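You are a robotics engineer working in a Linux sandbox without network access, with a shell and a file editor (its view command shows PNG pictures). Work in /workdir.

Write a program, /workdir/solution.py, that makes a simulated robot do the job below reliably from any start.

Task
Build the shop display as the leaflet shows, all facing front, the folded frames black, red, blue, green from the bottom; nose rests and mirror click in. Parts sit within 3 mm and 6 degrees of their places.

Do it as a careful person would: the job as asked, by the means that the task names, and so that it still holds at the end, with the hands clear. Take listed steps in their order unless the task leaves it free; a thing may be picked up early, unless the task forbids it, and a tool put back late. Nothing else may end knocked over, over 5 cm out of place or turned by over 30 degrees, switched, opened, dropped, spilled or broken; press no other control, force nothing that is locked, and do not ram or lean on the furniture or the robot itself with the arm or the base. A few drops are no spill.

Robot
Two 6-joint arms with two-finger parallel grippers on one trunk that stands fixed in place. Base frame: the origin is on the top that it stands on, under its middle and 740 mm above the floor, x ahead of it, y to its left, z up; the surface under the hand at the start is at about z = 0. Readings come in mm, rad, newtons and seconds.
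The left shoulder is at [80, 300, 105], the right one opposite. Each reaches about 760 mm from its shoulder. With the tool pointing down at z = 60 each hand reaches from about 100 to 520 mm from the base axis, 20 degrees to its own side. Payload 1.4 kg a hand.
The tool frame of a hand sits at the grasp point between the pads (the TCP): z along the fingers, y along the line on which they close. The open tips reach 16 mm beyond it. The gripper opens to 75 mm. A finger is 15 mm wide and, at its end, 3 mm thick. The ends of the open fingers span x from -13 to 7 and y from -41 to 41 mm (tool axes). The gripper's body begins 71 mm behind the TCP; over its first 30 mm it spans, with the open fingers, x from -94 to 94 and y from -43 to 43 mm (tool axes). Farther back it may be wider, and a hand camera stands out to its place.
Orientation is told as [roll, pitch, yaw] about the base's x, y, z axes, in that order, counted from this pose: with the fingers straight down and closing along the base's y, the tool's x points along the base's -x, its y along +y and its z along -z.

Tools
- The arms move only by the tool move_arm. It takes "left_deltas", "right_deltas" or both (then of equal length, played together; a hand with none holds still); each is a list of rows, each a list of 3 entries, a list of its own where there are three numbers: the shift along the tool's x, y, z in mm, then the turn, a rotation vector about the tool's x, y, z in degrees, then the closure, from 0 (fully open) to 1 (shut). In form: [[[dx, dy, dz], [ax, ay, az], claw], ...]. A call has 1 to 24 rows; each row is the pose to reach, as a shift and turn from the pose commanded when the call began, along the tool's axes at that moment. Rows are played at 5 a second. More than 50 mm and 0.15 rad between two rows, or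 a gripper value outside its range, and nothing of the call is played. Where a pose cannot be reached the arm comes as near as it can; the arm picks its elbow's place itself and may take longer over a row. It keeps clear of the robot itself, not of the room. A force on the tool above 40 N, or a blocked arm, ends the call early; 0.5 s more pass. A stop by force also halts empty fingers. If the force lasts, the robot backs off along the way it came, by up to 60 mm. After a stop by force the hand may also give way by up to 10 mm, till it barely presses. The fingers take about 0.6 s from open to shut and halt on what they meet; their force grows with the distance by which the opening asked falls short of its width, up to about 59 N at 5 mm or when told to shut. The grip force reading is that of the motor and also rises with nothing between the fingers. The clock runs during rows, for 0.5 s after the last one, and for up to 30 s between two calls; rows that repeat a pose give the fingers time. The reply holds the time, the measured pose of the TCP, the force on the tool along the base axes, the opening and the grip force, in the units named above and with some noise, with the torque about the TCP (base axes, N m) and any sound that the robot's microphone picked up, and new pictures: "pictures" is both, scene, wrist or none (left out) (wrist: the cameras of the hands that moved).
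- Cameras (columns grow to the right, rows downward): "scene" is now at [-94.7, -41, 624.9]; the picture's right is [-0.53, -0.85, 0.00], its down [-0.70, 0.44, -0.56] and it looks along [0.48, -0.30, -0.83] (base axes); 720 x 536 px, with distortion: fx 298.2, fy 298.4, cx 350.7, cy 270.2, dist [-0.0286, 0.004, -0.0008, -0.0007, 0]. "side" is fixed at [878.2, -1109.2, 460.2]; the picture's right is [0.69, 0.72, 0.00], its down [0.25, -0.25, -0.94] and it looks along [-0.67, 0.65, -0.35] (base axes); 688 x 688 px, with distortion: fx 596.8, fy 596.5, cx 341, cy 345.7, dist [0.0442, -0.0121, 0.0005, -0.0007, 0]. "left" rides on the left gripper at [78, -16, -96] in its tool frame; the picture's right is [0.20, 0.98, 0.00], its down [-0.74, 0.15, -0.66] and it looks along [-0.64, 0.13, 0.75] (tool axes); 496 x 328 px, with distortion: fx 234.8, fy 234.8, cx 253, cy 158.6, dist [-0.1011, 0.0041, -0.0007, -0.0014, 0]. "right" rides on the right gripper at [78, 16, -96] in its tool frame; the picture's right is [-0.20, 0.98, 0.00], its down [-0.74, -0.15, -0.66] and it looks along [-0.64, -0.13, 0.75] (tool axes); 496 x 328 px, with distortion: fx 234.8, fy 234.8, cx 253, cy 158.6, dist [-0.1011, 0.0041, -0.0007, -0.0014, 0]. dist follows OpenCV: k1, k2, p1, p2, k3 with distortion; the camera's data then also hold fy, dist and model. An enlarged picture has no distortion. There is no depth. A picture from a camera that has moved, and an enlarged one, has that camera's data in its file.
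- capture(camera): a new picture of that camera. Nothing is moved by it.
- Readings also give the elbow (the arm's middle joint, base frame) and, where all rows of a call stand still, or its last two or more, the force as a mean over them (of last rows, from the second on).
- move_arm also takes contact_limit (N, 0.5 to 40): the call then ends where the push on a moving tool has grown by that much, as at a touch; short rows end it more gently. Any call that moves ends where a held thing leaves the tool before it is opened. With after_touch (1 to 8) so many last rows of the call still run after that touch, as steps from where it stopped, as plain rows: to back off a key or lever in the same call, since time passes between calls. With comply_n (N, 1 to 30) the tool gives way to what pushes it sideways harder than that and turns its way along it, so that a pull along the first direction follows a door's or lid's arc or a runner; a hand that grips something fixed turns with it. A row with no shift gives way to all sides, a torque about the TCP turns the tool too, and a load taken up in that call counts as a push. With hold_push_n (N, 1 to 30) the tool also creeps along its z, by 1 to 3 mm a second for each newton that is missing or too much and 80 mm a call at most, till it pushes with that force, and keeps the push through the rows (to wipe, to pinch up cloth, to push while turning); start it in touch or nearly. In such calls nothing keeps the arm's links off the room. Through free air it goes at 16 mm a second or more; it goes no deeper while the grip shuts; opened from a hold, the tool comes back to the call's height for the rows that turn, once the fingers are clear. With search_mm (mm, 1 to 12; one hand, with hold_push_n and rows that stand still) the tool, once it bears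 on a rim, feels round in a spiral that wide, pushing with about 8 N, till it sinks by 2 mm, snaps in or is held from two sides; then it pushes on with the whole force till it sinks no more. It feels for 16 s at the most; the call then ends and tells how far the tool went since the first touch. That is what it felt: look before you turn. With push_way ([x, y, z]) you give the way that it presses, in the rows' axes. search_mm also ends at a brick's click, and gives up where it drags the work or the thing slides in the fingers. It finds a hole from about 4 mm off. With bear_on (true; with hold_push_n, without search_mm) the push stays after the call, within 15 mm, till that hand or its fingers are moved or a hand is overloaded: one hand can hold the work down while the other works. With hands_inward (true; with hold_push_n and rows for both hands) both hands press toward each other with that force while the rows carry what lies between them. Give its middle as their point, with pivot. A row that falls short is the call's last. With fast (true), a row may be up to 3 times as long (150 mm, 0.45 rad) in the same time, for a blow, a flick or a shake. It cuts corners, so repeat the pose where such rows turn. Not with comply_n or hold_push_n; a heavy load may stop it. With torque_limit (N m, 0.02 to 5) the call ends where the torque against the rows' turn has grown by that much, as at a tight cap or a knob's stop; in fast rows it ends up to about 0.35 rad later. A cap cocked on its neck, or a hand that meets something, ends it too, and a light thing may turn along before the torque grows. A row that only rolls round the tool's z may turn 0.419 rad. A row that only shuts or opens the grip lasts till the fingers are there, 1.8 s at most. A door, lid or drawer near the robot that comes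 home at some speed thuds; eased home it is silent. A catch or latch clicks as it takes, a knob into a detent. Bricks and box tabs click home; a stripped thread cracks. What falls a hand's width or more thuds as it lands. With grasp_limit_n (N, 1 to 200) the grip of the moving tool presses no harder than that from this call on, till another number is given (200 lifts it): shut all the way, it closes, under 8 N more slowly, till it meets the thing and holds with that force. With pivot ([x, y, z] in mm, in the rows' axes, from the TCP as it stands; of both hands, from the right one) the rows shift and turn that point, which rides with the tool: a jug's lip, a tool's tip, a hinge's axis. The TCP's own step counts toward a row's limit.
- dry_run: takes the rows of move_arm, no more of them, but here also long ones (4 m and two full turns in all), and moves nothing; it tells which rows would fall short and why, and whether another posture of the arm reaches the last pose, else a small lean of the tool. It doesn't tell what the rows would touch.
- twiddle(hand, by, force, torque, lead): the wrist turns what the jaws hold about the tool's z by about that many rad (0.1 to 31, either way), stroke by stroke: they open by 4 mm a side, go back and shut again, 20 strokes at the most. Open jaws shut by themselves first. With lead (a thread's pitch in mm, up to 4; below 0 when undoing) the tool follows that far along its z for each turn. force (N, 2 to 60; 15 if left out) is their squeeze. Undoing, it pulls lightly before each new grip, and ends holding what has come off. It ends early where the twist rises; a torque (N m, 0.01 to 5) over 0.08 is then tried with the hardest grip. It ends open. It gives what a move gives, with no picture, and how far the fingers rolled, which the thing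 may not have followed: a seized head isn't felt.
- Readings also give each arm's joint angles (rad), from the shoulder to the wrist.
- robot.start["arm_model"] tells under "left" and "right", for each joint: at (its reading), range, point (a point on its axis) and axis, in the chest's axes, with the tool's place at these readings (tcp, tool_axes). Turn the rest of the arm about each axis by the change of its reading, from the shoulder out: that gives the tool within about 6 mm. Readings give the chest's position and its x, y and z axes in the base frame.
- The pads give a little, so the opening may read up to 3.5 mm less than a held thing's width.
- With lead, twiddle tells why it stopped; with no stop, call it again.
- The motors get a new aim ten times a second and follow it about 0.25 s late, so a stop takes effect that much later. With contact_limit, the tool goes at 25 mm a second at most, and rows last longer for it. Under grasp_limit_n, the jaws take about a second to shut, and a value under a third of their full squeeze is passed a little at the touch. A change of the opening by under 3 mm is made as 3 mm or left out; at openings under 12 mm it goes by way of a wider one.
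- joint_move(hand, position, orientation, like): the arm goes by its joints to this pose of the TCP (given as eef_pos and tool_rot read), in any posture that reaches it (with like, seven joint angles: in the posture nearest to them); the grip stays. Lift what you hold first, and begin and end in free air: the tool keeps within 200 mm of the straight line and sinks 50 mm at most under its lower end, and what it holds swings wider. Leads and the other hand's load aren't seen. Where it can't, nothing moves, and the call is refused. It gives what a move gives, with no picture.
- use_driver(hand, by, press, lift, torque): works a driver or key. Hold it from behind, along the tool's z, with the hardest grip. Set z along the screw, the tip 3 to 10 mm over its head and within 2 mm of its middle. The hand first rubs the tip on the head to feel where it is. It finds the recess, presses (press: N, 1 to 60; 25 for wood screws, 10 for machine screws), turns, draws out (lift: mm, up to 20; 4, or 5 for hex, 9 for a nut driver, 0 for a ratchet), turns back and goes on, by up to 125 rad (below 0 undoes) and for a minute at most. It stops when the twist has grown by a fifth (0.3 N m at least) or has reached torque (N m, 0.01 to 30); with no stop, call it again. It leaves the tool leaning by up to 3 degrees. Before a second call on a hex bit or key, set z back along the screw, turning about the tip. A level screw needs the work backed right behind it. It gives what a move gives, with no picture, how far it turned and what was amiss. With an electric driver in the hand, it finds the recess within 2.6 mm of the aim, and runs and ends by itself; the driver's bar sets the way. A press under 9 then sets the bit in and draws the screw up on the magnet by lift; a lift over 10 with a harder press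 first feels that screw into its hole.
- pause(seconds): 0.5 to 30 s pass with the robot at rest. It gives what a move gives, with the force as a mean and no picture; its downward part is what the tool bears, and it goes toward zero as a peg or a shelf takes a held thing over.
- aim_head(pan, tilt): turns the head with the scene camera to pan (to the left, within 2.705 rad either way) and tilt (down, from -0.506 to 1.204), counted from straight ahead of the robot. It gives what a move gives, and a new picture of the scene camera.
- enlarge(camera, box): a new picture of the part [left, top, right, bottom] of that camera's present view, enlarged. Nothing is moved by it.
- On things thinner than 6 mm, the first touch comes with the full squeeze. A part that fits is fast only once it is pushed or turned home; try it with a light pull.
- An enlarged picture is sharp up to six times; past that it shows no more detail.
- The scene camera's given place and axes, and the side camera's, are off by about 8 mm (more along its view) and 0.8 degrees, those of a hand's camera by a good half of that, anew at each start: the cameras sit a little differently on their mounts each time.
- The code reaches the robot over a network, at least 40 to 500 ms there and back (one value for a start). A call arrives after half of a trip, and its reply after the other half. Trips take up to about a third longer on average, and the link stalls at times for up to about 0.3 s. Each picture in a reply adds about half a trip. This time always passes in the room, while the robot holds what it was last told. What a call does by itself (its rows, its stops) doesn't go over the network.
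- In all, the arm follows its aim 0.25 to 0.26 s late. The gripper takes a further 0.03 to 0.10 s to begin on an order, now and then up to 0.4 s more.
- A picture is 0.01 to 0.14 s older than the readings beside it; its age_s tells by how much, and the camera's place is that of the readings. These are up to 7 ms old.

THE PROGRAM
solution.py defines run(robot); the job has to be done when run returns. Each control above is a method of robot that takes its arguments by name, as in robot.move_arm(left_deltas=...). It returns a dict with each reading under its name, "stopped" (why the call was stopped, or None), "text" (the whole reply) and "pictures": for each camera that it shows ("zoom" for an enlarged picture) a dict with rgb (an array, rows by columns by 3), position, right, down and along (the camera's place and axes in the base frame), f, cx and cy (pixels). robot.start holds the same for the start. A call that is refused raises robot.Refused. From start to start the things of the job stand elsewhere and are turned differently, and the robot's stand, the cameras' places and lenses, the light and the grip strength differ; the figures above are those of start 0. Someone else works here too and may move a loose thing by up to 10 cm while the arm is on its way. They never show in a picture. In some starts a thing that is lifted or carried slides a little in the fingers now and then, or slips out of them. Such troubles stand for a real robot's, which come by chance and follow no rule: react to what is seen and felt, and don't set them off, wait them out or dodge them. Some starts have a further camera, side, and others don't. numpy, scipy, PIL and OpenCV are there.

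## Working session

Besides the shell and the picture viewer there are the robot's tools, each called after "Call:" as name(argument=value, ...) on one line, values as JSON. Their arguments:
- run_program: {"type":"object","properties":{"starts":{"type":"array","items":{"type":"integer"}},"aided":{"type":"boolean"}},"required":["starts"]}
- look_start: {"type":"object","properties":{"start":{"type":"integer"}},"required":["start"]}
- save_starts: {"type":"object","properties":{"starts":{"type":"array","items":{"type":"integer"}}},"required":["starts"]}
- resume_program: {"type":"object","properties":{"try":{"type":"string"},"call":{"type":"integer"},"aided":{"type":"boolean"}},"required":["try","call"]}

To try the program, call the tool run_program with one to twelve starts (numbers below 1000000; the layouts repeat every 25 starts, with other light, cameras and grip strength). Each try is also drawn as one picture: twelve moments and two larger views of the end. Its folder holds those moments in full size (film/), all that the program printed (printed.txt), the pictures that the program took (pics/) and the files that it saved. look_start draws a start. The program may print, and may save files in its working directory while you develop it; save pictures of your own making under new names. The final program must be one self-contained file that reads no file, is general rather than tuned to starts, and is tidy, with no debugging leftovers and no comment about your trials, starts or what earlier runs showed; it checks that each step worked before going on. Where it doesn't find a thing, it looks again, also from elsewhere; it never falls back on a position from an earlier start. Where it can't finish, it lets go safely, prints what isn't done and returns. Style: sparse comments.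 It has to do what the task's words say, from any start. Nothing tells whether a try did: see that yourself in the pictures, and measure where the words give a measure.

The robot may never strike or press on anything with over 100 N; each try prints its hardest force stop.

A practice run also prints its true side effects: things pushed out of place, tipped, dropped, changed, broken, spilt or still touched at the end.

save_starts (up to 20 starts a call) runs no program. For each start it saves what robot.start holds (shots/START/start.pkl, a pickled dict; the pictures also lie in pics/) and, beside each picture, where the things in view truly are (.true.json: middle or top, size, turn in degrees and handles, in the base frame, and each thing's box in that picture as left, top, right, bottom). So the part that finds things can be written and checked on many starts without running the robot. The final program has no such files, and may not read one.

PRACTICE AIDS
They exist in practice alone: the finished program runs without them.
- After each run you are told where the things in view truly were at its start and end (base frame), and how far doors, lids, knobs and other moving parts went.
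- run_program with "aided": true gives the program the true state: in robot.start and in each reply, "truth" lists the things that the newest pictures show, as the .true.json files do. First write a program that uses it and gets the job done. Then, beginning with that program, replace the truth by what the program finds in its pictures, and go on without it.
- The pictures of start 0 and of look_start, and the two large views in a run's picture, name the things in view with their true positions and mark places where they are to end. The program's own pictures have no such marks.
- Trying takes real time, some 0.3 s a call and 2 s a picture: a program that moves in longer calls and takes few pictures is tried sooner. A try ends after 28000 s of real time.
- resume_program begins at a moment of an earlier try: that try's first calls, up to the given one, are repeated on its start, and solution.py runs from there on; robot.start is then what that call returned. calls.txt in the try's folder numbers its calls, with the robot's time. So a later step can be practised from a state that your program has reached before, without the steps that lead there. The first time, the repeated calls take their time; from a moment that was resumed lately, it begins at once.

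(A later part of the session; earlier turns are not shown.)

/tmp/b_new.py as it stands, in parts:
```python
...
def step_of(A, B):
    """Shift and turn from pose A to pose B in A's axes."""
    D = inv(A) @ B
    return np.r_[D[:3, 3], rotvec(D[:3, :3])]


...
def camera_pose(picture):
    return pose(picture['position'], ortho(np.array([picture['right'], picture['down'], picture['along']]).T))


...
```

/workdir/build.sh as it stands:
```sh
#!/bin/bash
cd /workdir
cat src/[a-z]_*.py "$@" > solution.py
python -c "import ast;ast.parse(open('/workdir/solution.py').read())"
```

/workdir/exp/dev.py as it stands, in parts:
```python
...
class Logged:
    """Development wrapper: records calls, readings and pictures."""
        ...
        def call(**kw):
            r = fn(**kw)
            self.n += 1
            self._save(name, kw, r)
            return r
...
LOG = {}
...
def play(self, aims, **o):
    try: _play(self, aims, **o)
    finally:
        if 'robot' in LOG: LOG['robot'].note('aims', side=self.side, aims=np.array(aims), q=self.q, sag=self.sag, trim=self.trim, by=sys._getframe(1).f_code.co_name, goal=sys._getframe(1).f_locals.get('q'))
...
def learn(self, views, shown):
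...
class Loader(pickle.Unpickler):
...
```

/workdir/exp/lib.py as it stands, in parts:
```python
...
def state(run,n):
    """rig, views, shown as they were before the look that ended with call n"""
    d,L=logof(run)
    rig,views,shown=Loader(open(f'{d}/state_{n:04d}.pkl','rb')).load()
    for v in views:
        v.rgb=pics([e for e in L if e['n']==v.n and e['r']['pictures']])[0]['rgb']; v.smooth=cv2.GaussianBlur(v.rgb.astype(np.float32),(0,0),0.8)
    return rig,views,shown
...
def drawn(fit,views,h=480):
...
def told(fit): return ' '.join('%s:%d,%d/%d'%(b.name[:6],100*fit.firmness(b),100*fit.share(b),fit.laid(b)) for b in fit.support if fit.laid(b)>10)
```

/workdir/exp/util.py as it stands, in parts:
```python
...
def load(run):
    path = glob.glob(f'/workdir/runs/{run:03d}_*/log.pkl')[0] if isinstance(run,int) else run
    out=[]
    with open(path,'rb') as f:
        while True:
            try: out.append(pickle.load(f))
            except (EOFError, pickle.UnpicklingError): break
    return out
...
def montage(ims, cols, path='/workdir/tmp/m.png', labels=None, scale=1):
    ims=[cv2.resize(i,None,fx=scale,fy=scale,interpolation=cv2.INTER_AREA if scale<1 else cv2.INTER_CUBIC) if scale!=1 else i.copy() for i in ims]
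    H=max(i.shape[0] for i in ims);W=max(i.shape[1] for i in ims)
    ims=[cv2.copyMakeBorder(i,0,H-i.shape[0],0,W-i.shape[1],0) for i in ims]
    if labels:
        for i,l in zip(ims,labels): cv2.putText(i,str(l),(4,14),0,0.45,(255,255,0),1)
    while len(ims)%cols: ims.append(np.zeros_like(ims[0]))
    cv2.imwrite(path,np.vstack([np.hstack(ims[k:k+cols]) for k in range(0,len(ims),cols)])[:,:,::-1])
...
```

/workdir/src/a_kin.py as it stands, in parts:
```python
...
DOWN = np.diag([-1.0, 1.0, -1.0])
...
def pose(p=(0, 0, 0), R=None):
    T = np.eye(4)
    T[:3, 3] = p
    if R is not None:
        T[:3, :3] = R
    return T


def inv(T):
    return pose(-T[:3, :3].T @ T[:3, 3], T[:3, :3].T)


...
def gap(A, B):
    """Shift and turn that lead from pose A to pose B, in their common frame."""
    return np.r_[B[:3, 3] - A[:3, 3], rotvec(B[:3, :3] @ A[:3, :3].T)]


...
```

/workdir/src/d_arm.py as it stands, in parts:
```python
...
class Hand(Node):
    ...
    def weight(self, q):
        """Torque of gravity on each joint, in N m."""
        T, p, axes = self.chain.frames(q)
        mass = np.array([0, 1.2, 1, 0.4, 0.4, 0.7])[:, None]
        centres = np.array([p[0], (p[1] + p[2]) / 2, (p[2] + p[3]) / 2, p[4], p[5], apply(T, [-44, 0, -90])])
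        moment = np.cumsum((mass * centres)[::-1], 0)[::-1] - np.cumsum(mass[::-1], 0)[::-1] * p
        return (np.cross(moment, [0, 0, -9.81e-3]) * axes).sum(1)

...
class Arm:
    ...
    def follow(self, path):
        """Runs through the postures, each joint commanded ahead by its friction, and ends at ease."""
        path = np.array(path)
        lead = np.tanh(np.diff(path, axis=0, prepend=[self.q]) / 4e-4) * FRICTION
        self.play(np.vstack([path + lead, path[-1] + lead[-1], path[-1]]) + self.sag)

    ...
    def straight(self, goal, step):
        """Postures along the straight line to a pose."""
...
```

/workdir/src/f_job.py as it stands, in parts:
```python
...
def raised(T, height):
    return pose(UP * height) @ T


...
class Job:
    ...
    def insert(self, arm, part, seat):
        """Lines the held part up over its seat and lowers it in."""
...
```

View /workdir/tmp/m.png

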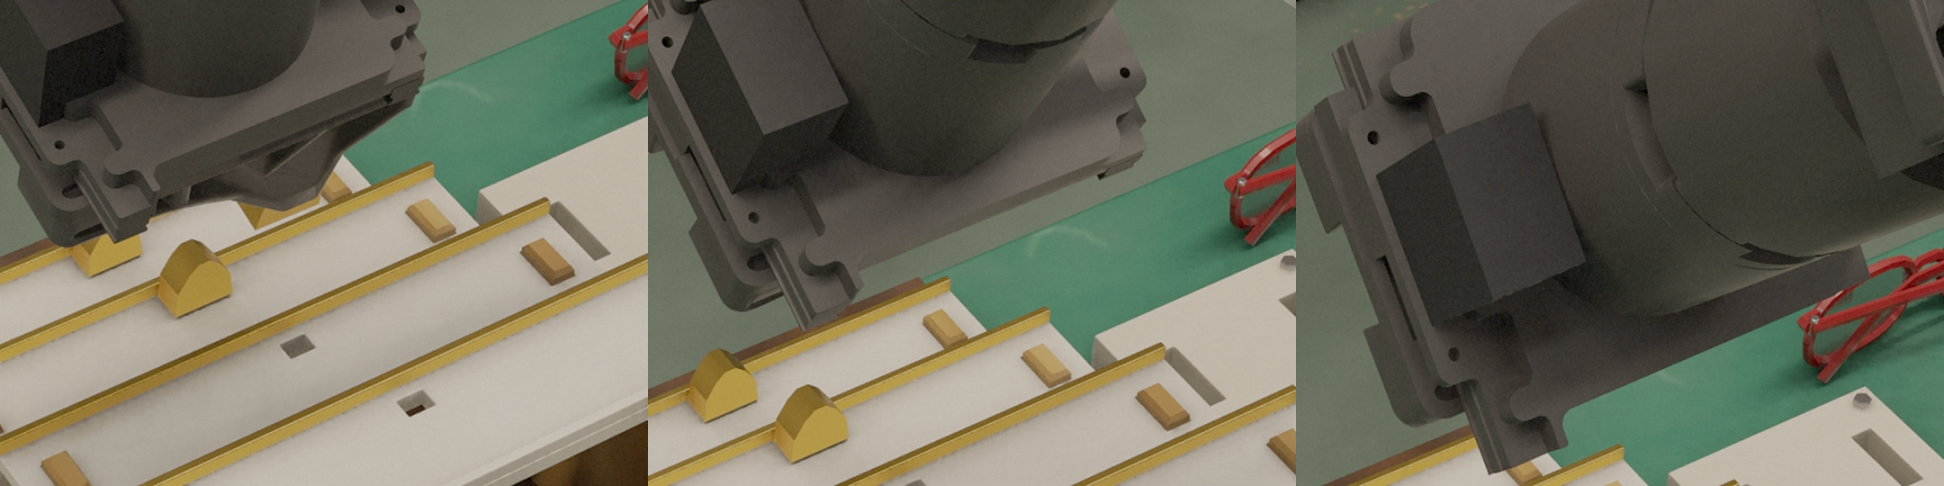

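```bash
cd /workdir && cat > /tmp/t.py <<'E'
import sys; sys.path.insert(0,'/workdir/exp')
from lib import *
np.set_printoptions(precision=2, suppress=True, linewidth=200,formatter={'float':lambda x:'%6.2f'%x})
L=load(11)
mount=None
for e in L:
    r=e['r']
    if 'right_eef_pos' in r:
        T=pose(r['right_eef_pos'],Rotation.from_euler('xyz',r['right_tool_rot']).as_matrix()@DOWN)
    if e['name']=='aims': by=e['kw']['by']
    if e['name']=='capture' and 'right' in r['pictures']:
        C=camera_pose(r['pictures']['right'])
        if mount is None: mount=inv(T)@C; print(list(r.keys()))
        print(e['n'],by,gap(T,C@inv(mount))*[1,1,1,57,57,57])
E
python /tmp/t.py | head -40; ls exp; head -30 exp/e2.py
```

```text
['stopped', 'text', 'taken', 'truth', 'pictures']
239 settle [ -0.00   0.00   0.00   0.00   0.00   0.00]
244 approach [  0.20  -0.89  -1.72  -0.10   0.21   0.09]
255 follow [  0.62  -0.50   0.07   0.08   0.05  -0.00]
261 settle [  0.81  -0.34   0.41   0.01   0.05  -0.02]
269 approach [  0.82  -0.39   0.17   0.01   0.05  -0.01]
272 approach [  0.65  -0.29  -0.04   0.01   0.09   0.00]
277 follow [  0.23  -0.19   0.14   0.06   0.11   0.07]
280 follow [  0.37  -0.62   0.35   0.05   0.08   0.01]
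287 approach [  0.84  -0.39   0.28   0.04  -0.01  -0.03]
290 approach [  0.62  -0.28  -0.03   0.05   0.06  -0.01]
295 approach [  0.53  -0.38  -0.07   0.01   0.06   0.03]
298 approach [  0.44  -0.18  -0.29   0.01   0.10   0.05]
306 approach [  1.06  -0.12  -0.21   0.04   0.08   0.03]
309 approach [  0.84   0.10  -0.62   0.05   0.16   0.04]
325 follow [  0.56  -0.41   0.17   0.07   0.04  -0.05]
331 settle [  0.46  -0.10   0.22   0.05  -0.02  -0.02]
336 approach [  0.72  -0.06   0.20   0.02   0.05   0.01]
347 follow [  0.62  -0.26   0.30   0.03   0.03  -0.03]
353 settle [  0.81  -0.13   0.44   0.10   0.07  -0.02]
357 approach [  0.96  -0.37   0.33   0.09  -0.00   0.06]
360 approach [  0.84  -0.26   0.01   0.10   0.06   0.08]
376 follow [  0.60  -0.21   0.19   0.00   0.04   0.08]
381 settle [  0.68  -0.12   0.53   0.09   0.07  -0.01]
385 approach [  0.40  -0.04   0.70   0.12  -0.00   0.02]
392 follow [  0.65  -0.01   0.62   0.11   0.03   0.05]
398 settle [  1.09   0.22   0.39   0.04   0.03   0.02]
403 approach [  1.25  -0.45   0.38  -0.02  -0.22  -0.04]
406 approach [  1.08  -0.36   0.16  -0.03  -0.20  -0.02]
410 approach [  0.63   0.04   0.14   0.06   0.02  -0.01]
416 follow [  0.82   0.13   0.30   0.12   0.01   0.00]
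419 follow [  0.84   0.13   0.30   0.12   0.00   0.00]
426 approach [  0.68   0.09   0.01   0.07   0.00   0.05]
432 follow [  0.84   0.01   0.24   0.04   0.00   0.04]
435 follow [  0.88   0.01   0.25   0.04  -0.02   0.03]
439 approach [  0.56   0.05   0.15   0.07   0.04  -0.00]
442 approach [  0.71   0.14   0.05   0.06  -0.01   0.01]
447 follow [  0.91  -0.01   0.13   0.02   0.01   0.07]
450 follow [  0.84  -0.02   0.23   0.02   0.00   0.07]
454 approach [  0.70  -0.35   0.29   0.03   0.06  -0.00]
F.json
G.json
ba.py
c1.py
c2.py
c3.py
common.py
d1.py
d2.py
dev.py
e1.py
e2.py
e3.py
e4.py
e5.py
f1.py
f2.py
fr.py
g1.py
g2.py
g3.py
g4.py
g5.py
g6.pkl
g6.py
g7.pkl
g7.py
h1.py
k1.pkl
k1.py
k2.py
k3.py
lay.py
lib.py
p1.py
p10.py
p2.py
p3.py
p4.py
p5.py
p6.py
p7.py
p8.py
p9.py
q1.py
q2.py
r1.py
r2.py
r3.py
r4.py
r5.py
s1.py
side6.pkl
t1.py
t2.py
tail.py
u1.py
util.py
v6.py
vis.py
x1.py
def run(robot):
    robot = Logged(robot)
    R, L = Simple(robot, 'right'), Simple(robot, 'left')
    side = robot.start['pictures']['side']
    R.sync(pose([380, -300, 150], DOWN))
    L.sync(pose([380, 300, 150], DOWN))
    robot.tag = 'gripper'
    for yaw, claw in ((0, 0), (-45, 0), (45, 0), (45, 1), (-45, 1)):
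        R.claw = claw
        R.go(pose([400, -300, 150], rz(yaw) @ DOWN), hold=4, pictures='wrist')
        zoom_at(robot, 'side', side, R.read()[:3, 3] + [0, 0, 80], 3.5)
    R.claw = 0
    robot.tag = 'plinth'
    for p, Rm in (([260,-324,160], rz(0)), ([220,-324,160], rz(0)), ([300,-324,160], rz(0)), ([340,-324,160], rz(0)), ([260,-324,120], rz(0)), ([260,-324,160], rz(0)),
                  ([300,-324,160], rz(30)), ([300,-324,160], rz(-30)), ([300,-324,160], rz(-80)), ([300,-324,160], rz(80)),
                  ([300,-324,190], ry(-15)), ([300,-324,190], rx(25)), ([300,-324,190], rx(-25)), ([260,-324,160], rz(0)), ([250,-324,100], ry(15)), ([300,-324,70], ry(20))):
        R.go(pose(p, Rm @ DOWN), pictures='wrist')
    robot.tag = 'pl_zoom'
    r = R.go(pose([250,-324,100], DOWN), pictures='wrist'); p = r['pictures']['right']
    for P, z in (([215,-240,20], 3), ([400,-250,20], 4), ([440,-324,20], 4), ([400,-400,20], 4)):
        zoom_at(robot, 'right', p, P, z)
    robot.tag = 'shelf'
    R.go(pose([300,-250,160], DOWN))
    for p0 in ([260,-70,150], [330,-70,100], [400,-70,70]):
        r = R.go(pose(p0, DOWN), pictures='wrist'); p = r['pictures']['right']
    for P, z in (([400,-73,5], 4), ([400,-150,5], 4), ([400,5,5], 4)):
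        zoom_at(robot, 'right', p, P, z)
    r = R.go(pose([370,-160,50], rz(90)@DOWN), pictures='wrist'); p = r['pictures']['right']
    for P, z in (([400,-160,5], 3), ([336,-150,5], 3)):
        zoom_at(robot, 'right', p, P, z)
```

```bash
cd /workdir && cat > exp/x2.py <<'E'

def run(robot):
    robot = LOG['robot'] = Logged(robot)
    rig = Loader(open('/workdir/runs/011_start0/state_0411.pkl','rb')).load()[0]
    arm = rig.right
    out = []
    def watch(tag, n=4):
        rec=[(arm.aim-arm.q)]
        for _ in range(n):
            rig.call('pause', seconds=0.5); rec.append(arm.aim-arm.q)
        out.append((tag, np.array(rec), arm.q.copy(), arm.aim.copy()))
    arm.follow(arm.straight(raised(arm.hand.T, 30), 5))
    q0 = arm.q.copy()
    S = np.array([1,1,1,-1,1,1.0])
    for rep in range(2):
        for name, rows in (('slow', 12), ('mid', 5), ('fast', 2)):
            for dist in (0.03, 0.008):
                arm.play([q0 - S*(dist+FRICTION*1.3)]*4)
                out.append(('back', np.array([arm.aim-arm.q]), arm.q.copy(), arm.aim.copy()))
                arm.play(np.linspace(arm.aim, q0 + S*FRICTION, rows+1)[1:])
                watch('%s %.3f' % (name, dist), 3)
    arm.play([q0 - S*(0.01+FRICTION*1.3)]*4)
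    arm.play(np.linspace(arm.aim, q0 + S*FRICTION, 6)[1:])
    watch('steps', 2)
    for k in range(14):
        arm.play([arm.aim + S*0.002]*4)
        watch('step', 0)
    pickle.dump(out, open('x2.pkl','wb'))
E
./build.sh exp/dev.py exp/x2.py
```

```text
(no output)
```

Call:
resume_program(try="011_start0", call=408)

```text
start 0: the program ran to its end; ended at 856 s after 79 calls; force stops 0; side effects: cd rest0 is still touched; picture: runs/013_start0/film.png
truly, at the start (base frame, mm): display plinth middle [316.0, -324.0, 10.0], turned 90.0 degrees; stepped side panel middle [283.0, -558.0, 91.0], turned 90.0 degrees; stepped side panel middle [283.0, -502.0, 91.0], turned 90.0 degrees; display shelf middle [400.0, -73.0, 6.0], turned 90.0 degrees; new square frame middle [275.0, -717.0, 21.0], turned 95.0 degrees; display shelf middle [336.0, -60.0, 6.0], turned 90.0 degrees; new oval frame middle [434.0, -629.0, 20.0], turned 92.0 degrees; display shelf middle [274.0, -72.0, 6.0], turned 89.0 degrees; new round frame middle [227.0, -694.0, 23.0], turned 79.0 degrees; display shelf middle [193.0, -58.0, 6.0], turned 88.0 degrees; new square frame middle [362.0, -717.0, 21.0], turned 94.0 degrees; header board middle [115.0, -65.0, 38.0], turned 90.0 degrees; name plate middle [115.0, -685.0, 21.0], turned 90.0 degrees; nose rest middle [205.0, 95.0, 20.0], turned 90.0 degrees; nose rest middle [270.0, 95.0, 20.0], turned 90.0 degrees; nose rest middle [335.0, 95.0, 20.0], turned 90.0 degrees
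truly, at the end (base frame, mm): display plinth middle [316.0, -324.0, 10.0], turned 90.0 degrees; stepped side panel middle [304.0, -422.0, 95.0], turned 90.0 degrees; stepped side panel middle [305.0, -256.0, 95.0], turned 90.0 degrees; display shelf middle [409.0, -340.0, 42.0], turned 90.0 degrees; new square frame middle [275.0, -717.0, 21.0], turned 95.0 degrees; display shelf middle [352.0, -339.0, 72.0], turned 90.0 degrees; new oval frame middle [434.0, -629.0, 20.0], turned 92.0 degrees; display shelf middle [294.0, -340.0, 102.0], turned 90.0 degrees; new round frame middle [227.0, -694.0, 23.0], turned 79.0 degrees; display shelf middle [236.0, -339.0, 132.0], turned 90.0 degrees; new square frame middle [362.0, -717.0, 21.0], turned 94.0 degrees; header board middle [115.0, -65.0, 38.0], turned 90.0 degrees; name plate middle [115.0, -685.0, 21.0], turned 90.0 degrees; nose rest middle [307.0, -339.0, 132.0], turned 90.0 degrees; nose rest middle [364.0, -340.0, 80.0], turned 90.0 degrees; nose rest middle [335.0, 95.0, 20.0], turned 90.0 degrees
```

```bash
cd /workdir && python - <<'E'
import pickle,numpy as np
np.set_printoptions(linewidth=200,formatter={'float':lambda x:'%5.1f'%x})
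o=pickle.load(open('runs/013_start0/x2.pkl','rb'))
for tag,rec,q,aim in o:
    if tag!='back': print('%-11s'%tag,*[r*1e3 for r in rec])
E
```

```text
slow 0.030  [ 11.0  15.3  16.6 -18.3  12.9  17.5] [ 11.0  14.9  15.4 -16.4  12.9  17.5] [ 11.0  14.9  15.2 -16.4  13.0  17.5] [ 10.4  15.0  13.6 -15.7  13.3  17.3]
slow 0.008  [  6.8  16.8  11.3 -13.0  11.4  14.8] [  5.6  10.4  11.3 -12.5  10.6  10.6] [  5.4  10.4  11.1 -12.5  10.8  10.5] [  5.4   9.8  11.1 -13.1  10.8  10.6]
mid 0.030   [  7.0  16.6  15.0 -17.8  13.3  14.9] [  6.9  15.7  13.1 -10.8  10.0  12.6] [  6.7  16.1  12.0 -10.2   9.9  12.9] [  6.7  16.1  11.8 -10.3   9.9  12.9]
mid 0.008   [  9.0   9.8  18.6 -17.9  13.0  12.5] [  8.5   7.6  18.7 -17.8  11.3   9.7] [  7.9   7.5  18.5 -17.7  11.2   9.5] [  7.6   7.6  18.1 -17.9  11.5   9.3]
fast 0.030  [  5.1   9.8  15.4 -19.9  15.4  12.9] [  4.1   9.8  13.9 -12.3  10.0   7.6] [  4.1   9.7  13.5 -12.2  10.1   7.5] [  4.0   9.6  13.3 -12.1  10.2   7.5]
fast 0.008  [  8.2  12.9  15.0 -18.1  12.0  17.8] [  6.6  12.5  13.9 -14.3   8.7  12.4] [  6.6  12.4  13.7 -14.2   8.7  12.4] [  6.7  11.4  13.9 -14.5   8.7  12.3]
slow 0.030  [  8.4  16.5  10.0  -9.8  12.0  10.4] [  8.5  12.5   9.0  -8.9  11.4  10.3] [  8.5  11.4   9.3  -9.3  11.4  10.2] [  8.3  11.5   8.7  -9.0  11.5  10.2]
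slow 0.008  [  7.8  13.3  13.1 -13.2  10.0  12.7] [  8.4  11.6  12.2 -12.5  10.1  11.0] [  8.0  11.2  12.0 -12.2   9.9  10.8] [  8.0  10.7  11.9 -12.5   9.9  10.9]
mid 0.030   [  8.4  18.1   8.7 -12.8  15.4  15.9] [  7.3  16.4   8.5  -7.6  13.1  12.7] [  7.1  16.8   7.2  -7.1  13.2  12.7] [  6.6  16.7   7.0  -7.0  12.1  12.8]
mid 0.008   [ 12.6  11.6  13.0 -13.4  14.1  14.2] [  9.0  11.0   8.1  -9.2  11.1  14.4] [  9.0  10.9   7.9  -9.1  11.1  14.4] [  8.8  11.3   6.8  -8.7  11.2  14.4]
fast 0.030  [  8.2  12.7   8.6 -15.7  17.1  16.6] [  5.7  12.2   8.0 -10.7   6.4   9.3] [  5.5  11.3   8.2 -11.0   6.5   9.2] [  5.5  11.6   7.1 -10.4   6.4   9.2]
fast 0.008  [  6.4  17.7   7.5 -15.4  13.7  12.9] [  6.0  17.7   5.6  -9.9  10.4   8.7] [  5.7  18.1   4.6  -9.4  10.2   9.3] [  5.4  18.1   4.4  -9.4  10.1   8.0]
steps       [ 10.5  12.5  15.0 -14.3  15.3  16.3] [ 10.4  12.4  14.3 -11.4  14.1  16.2] [ 10.1  12.3  14.1 -11.4  14.0  14.9]
step        [ 10.5  14.8  10.8 -10.6  16.1  16.3]
step        [  4.1  15.2   9.9 -10.6   7.7   2.0]
step        [  6.1  13.0  10.2 -11.7   9.5   5.2]
step        [  8.1  13.6  12.0 -11.5  11.5   7.1]
step        [  9.7  15.6  12.5 -11.4  13.6   9.0]
step        [  7.3  10.8  13.4 -13.9   9.3   8.9]
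step        [  9.0  12.9  15.1 -16.0  11.2  11.5]
step        [  9.8  13.5  13.2 -11.9  13.8  13.0]
step        [ 11.8  15.8  13.9 -13.4  15.8  15.0]
step        [  6.6  15.1  14.2 -13.7   6.0  11.3]
step        [  8.1  17.0  14.6 -13.1   8.1  12.5]
step        [ 10.0  18.3  10.4 -10.2   9.4  14.4]
step        [ 12.2  15.8  11.5 -12.2  11.4  16.7]
step        [ 12.3  17.8   9.5 -11.6  11.1  18.5]
```

```bash
cd /workdir && cat > exp/v7.py <<'E'
from lib import *
import sys
run=sys.argv[1]; ns=[int(a) for a in sys.argv[2:]]
ims=[]
for n in ns:
    rig,views,shown=state(run,n)
    fit=rig.learn(views,shown)
    print(n,told(fit))
    for a in rig.arms:
        if a.load: print('   in hand',step_of(inv(a.hold.T),a.load.T)*[1,1,1,57,57,57])
    ims.append(drawn(fit,views))
montage(ims[:3],1)
E
cd exp; python v7.py 011 498 270 404 358 410 443 463; cp ../src/b_vision.py /tmp/b_old.py; cp /tmp/b_new.py ../src/b_vision.py; echo; python v7.py 011 498 270 404 358 411 443 463
```

```text
498 strip:81,98/581 rest:40,55/63
   in hand [ 1.51  0.03  0.14 -0.14  0.19  0.18]
270 rest:43,48/35 plinth:61,78/307 panel:72,74/223 panel:92,95/45 shelf:62,68/548 shelf:82,91/191 shelf:79,82/398 shelf:89,98/660
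   in hand [-0.   -2.27  5.62 -0.28  0.37  0.11]
404 rest:92,95/46 plinth:43,65/133 rack:85,96/32 panel:81,83/295 panel:86,94/77 shelf:86,90/186 shelf:91,93/757 shelf:80,83/427 shelf:90,95/314 rest:25,25/43
   in hand [-0.04  0.53  0.16  0.15  0.06 -0.01]
358 rest:42,42/47 rest:57,59/57 plinth:68,77/224 panel:77,81/261 panel:89,93/66 shelf:93,94/373 shelf:88,98/410 shelf:90,97/699 shelf:80,82/476
   in hand [ 0.02 -0.86 -1.33 -0.31 -0.18 -0.1 ]

498 strip:81,98/581 rest:91,96/64
   in hand [1.4  0.09 0.17 0.08 0.6  0.07]
270 rest:78,80/35 plinth:96,98/307 panel:76,80/223 panel:94,100/45 shelf:70,75/551 shelf:88,93/191 shelf:79,83/400 shelf:93,98/660
   in hand [-0.03 -2.48  5.69 -0.29  0.39  0.08]
404 rest:67,76/42 rest:92,97/46 plinth:89,93/133 rack:85,96/32 panel:83,86/293 panel:86,94/77 shelf:86,90/186 shelf:93,95/755 shelf:87,89/425 shelf:96,97/315
   in hand [-0.03  0.33  0.03  0.13  0.15  0.02]
358 rest:71,85/47 rest:82,87/57 plinth:93,95/225 panel:79,86/261 panel:89,93/66 shelf:95,95/373 shelf:98,99/410 shelf:97,97/698 shelf:86,89/476
   in hand [-0.   -0.92 -1.32 -0.39 -0.11 -0.1 ]
411 rest:67,70/41 rest:92,97/47 plinth:86,92/130 rack:77,93/32 panel:84,89/291 panel:85,91/73 shelf:85,90/180 shelf:93,94/769 shelf:89,92/424 shelf:96,97/344
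   in hand [ 0.05  0.76 -0.53  1.64 -0.03  0.39]
443 rest:67,70/41 rest:90,96/54 plinth:88,93/130 rack:92,100/26 panel:82,86/293 panel:85,90/65 shelf:86,90/180 shelf:96,96/763 shelf:84,86/511 shelf:97,97/369
   in hand [ 0.1   0.34 -0.22 -0.55 -0.23 -0.32]
463 rest:77,83/42 rest:83,92/55 plinth:89,94/134 rack:92,100/26 panel:83,87/293 panel:85,90/65 shelf:85,90/178 shelf:97,98/756 shelf:86,87/531 shelf:94,97/374
   in hand [ 0.55 -0.18 -0.66 -0.86 -1.17 -1.08]Traceback (most recent call last):
  File "/workdir/exp/v7.py", line 6, in <module>
    rig,views,shown=state(run,n)
                    ~~~~~^^^^^^^
  File "/workdir/exp/lib.py", line 35, in state
    rig,views,shown=Loader(open(f'{d}/state_{n:04d}.pkl','rb')).load()
                           ~~~~^^^^^^^^^^^^^^^^^^^^^^^^^^^^^^^
FileNotFoundError: [Errno 2] No such file or directory: '/workdir/runs/011_start0/state_0410.pkl'
```

View /workdir/tmp/m.png

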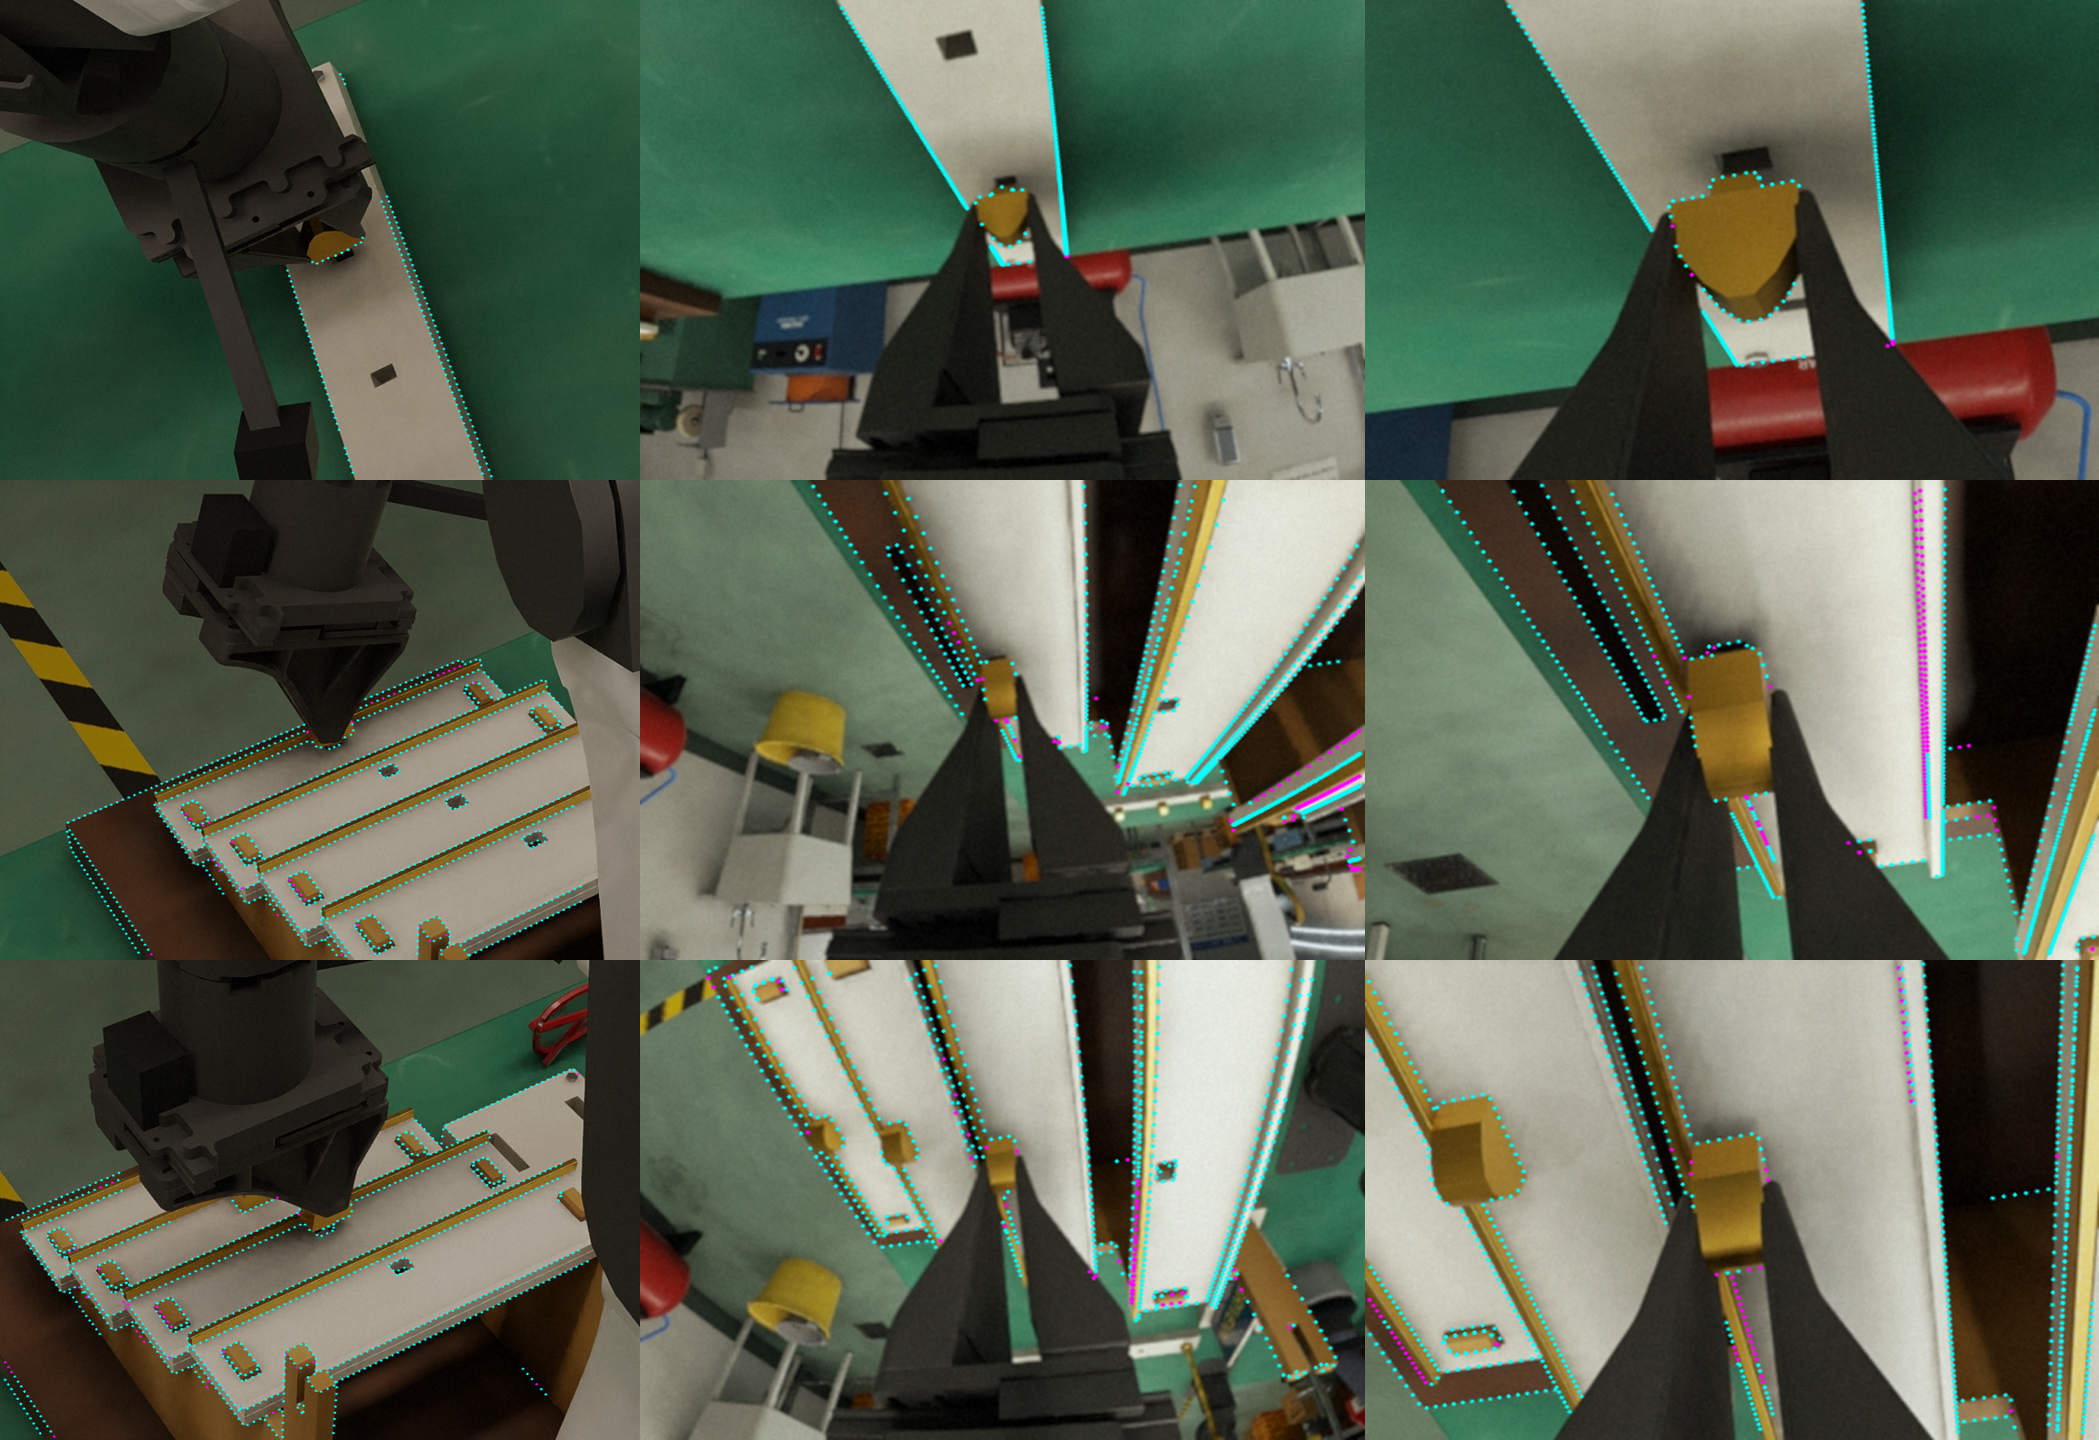

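```bash
cd /workdir && cat > /tmp/t.py <<'E'
import sys; sys.path.insert(0,'/workdir/exp')
from lib import *
rig=state('011',240)[0]; h=rig.right.hand
rows=[]
for run in (11,):
    L=load(run); last=None
    for e in L:
        if e['name']=='aims':
            k=e['kw']
            if last is not None and k['by'] in('approach','slide') :
                dq=k['q']-last; lag=k['aims'][-1]-k['q']
                rows.append((e['n'],h.weight(k['q']),dq,lag))
            last=k['q']
for j in (1,2):
    print('J',j+1,sorted((round(w[j],1),int(np.sign(dq[j])),int(lag[j]*1e3)) for n,w,dq,lag in rows if abs(dq[j])>5e-3 and lag[j]*dq[j]>0).__repr__().replace('np.float64',''))
print(h.weight(np.array([0.84,0.96,0.74,1.18,1.36,-0.66])),h.weight(PARKED['right']))
E
python /tmp/t.py
```

```text
J 2 [((4.4), -1, -14), ((4.4), -1, -5), ((6.1), 1, 17), ((8.0), 1, 15), ((8.2), 1, 16), ((8.2), 1, 17), ((10.6), 1, 20), ((10.6), 1, 23), ((10.6), 1, 23), ((10.7), 1, 15), ((10.7), 1, 22), ((10.9), -1, -24), ((12.1), 1, 23), ((12.2), 1, 19)]
J 3 [((4.9), 1, 9), ((4.9), 1, 23), ((5.0), 1, 12), ((5.0), 1, 15), ((5.0), 1, 16), ((5.0), 1, 21), ((5.0), 1, 21), ((5.1), 1, 9), ((5.1), 1, 11), ((5.1), 1, 12), ((5.1), 1, 12), ((5.1), 1, 15), ((5.1), 1, 18), ((5.1), 1, 19), ((5.1), 1, 22), ((5.1), 1, 22), ((5.1), 1, 26), ((5.1), 1, 28), ((5.4), 1, 1), ((5.4), 1, 1), ((5.4), 1, 10), ((5.4), 1, 14), ((5.4), 1, 24), ((5.5), 1, 0), ((5.5), 1, 1), ((5.5), 1, 3), ((5.5), 1, 4), ((5.5), 1, 6), ((5.5), 1, 9), ((5.5), 1, 10)]
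[ 0.   12.09  5.52  0.6   0.13 -0.  ] [ 0.    5.28  5.28  0.57  0.   -0.  ]
```

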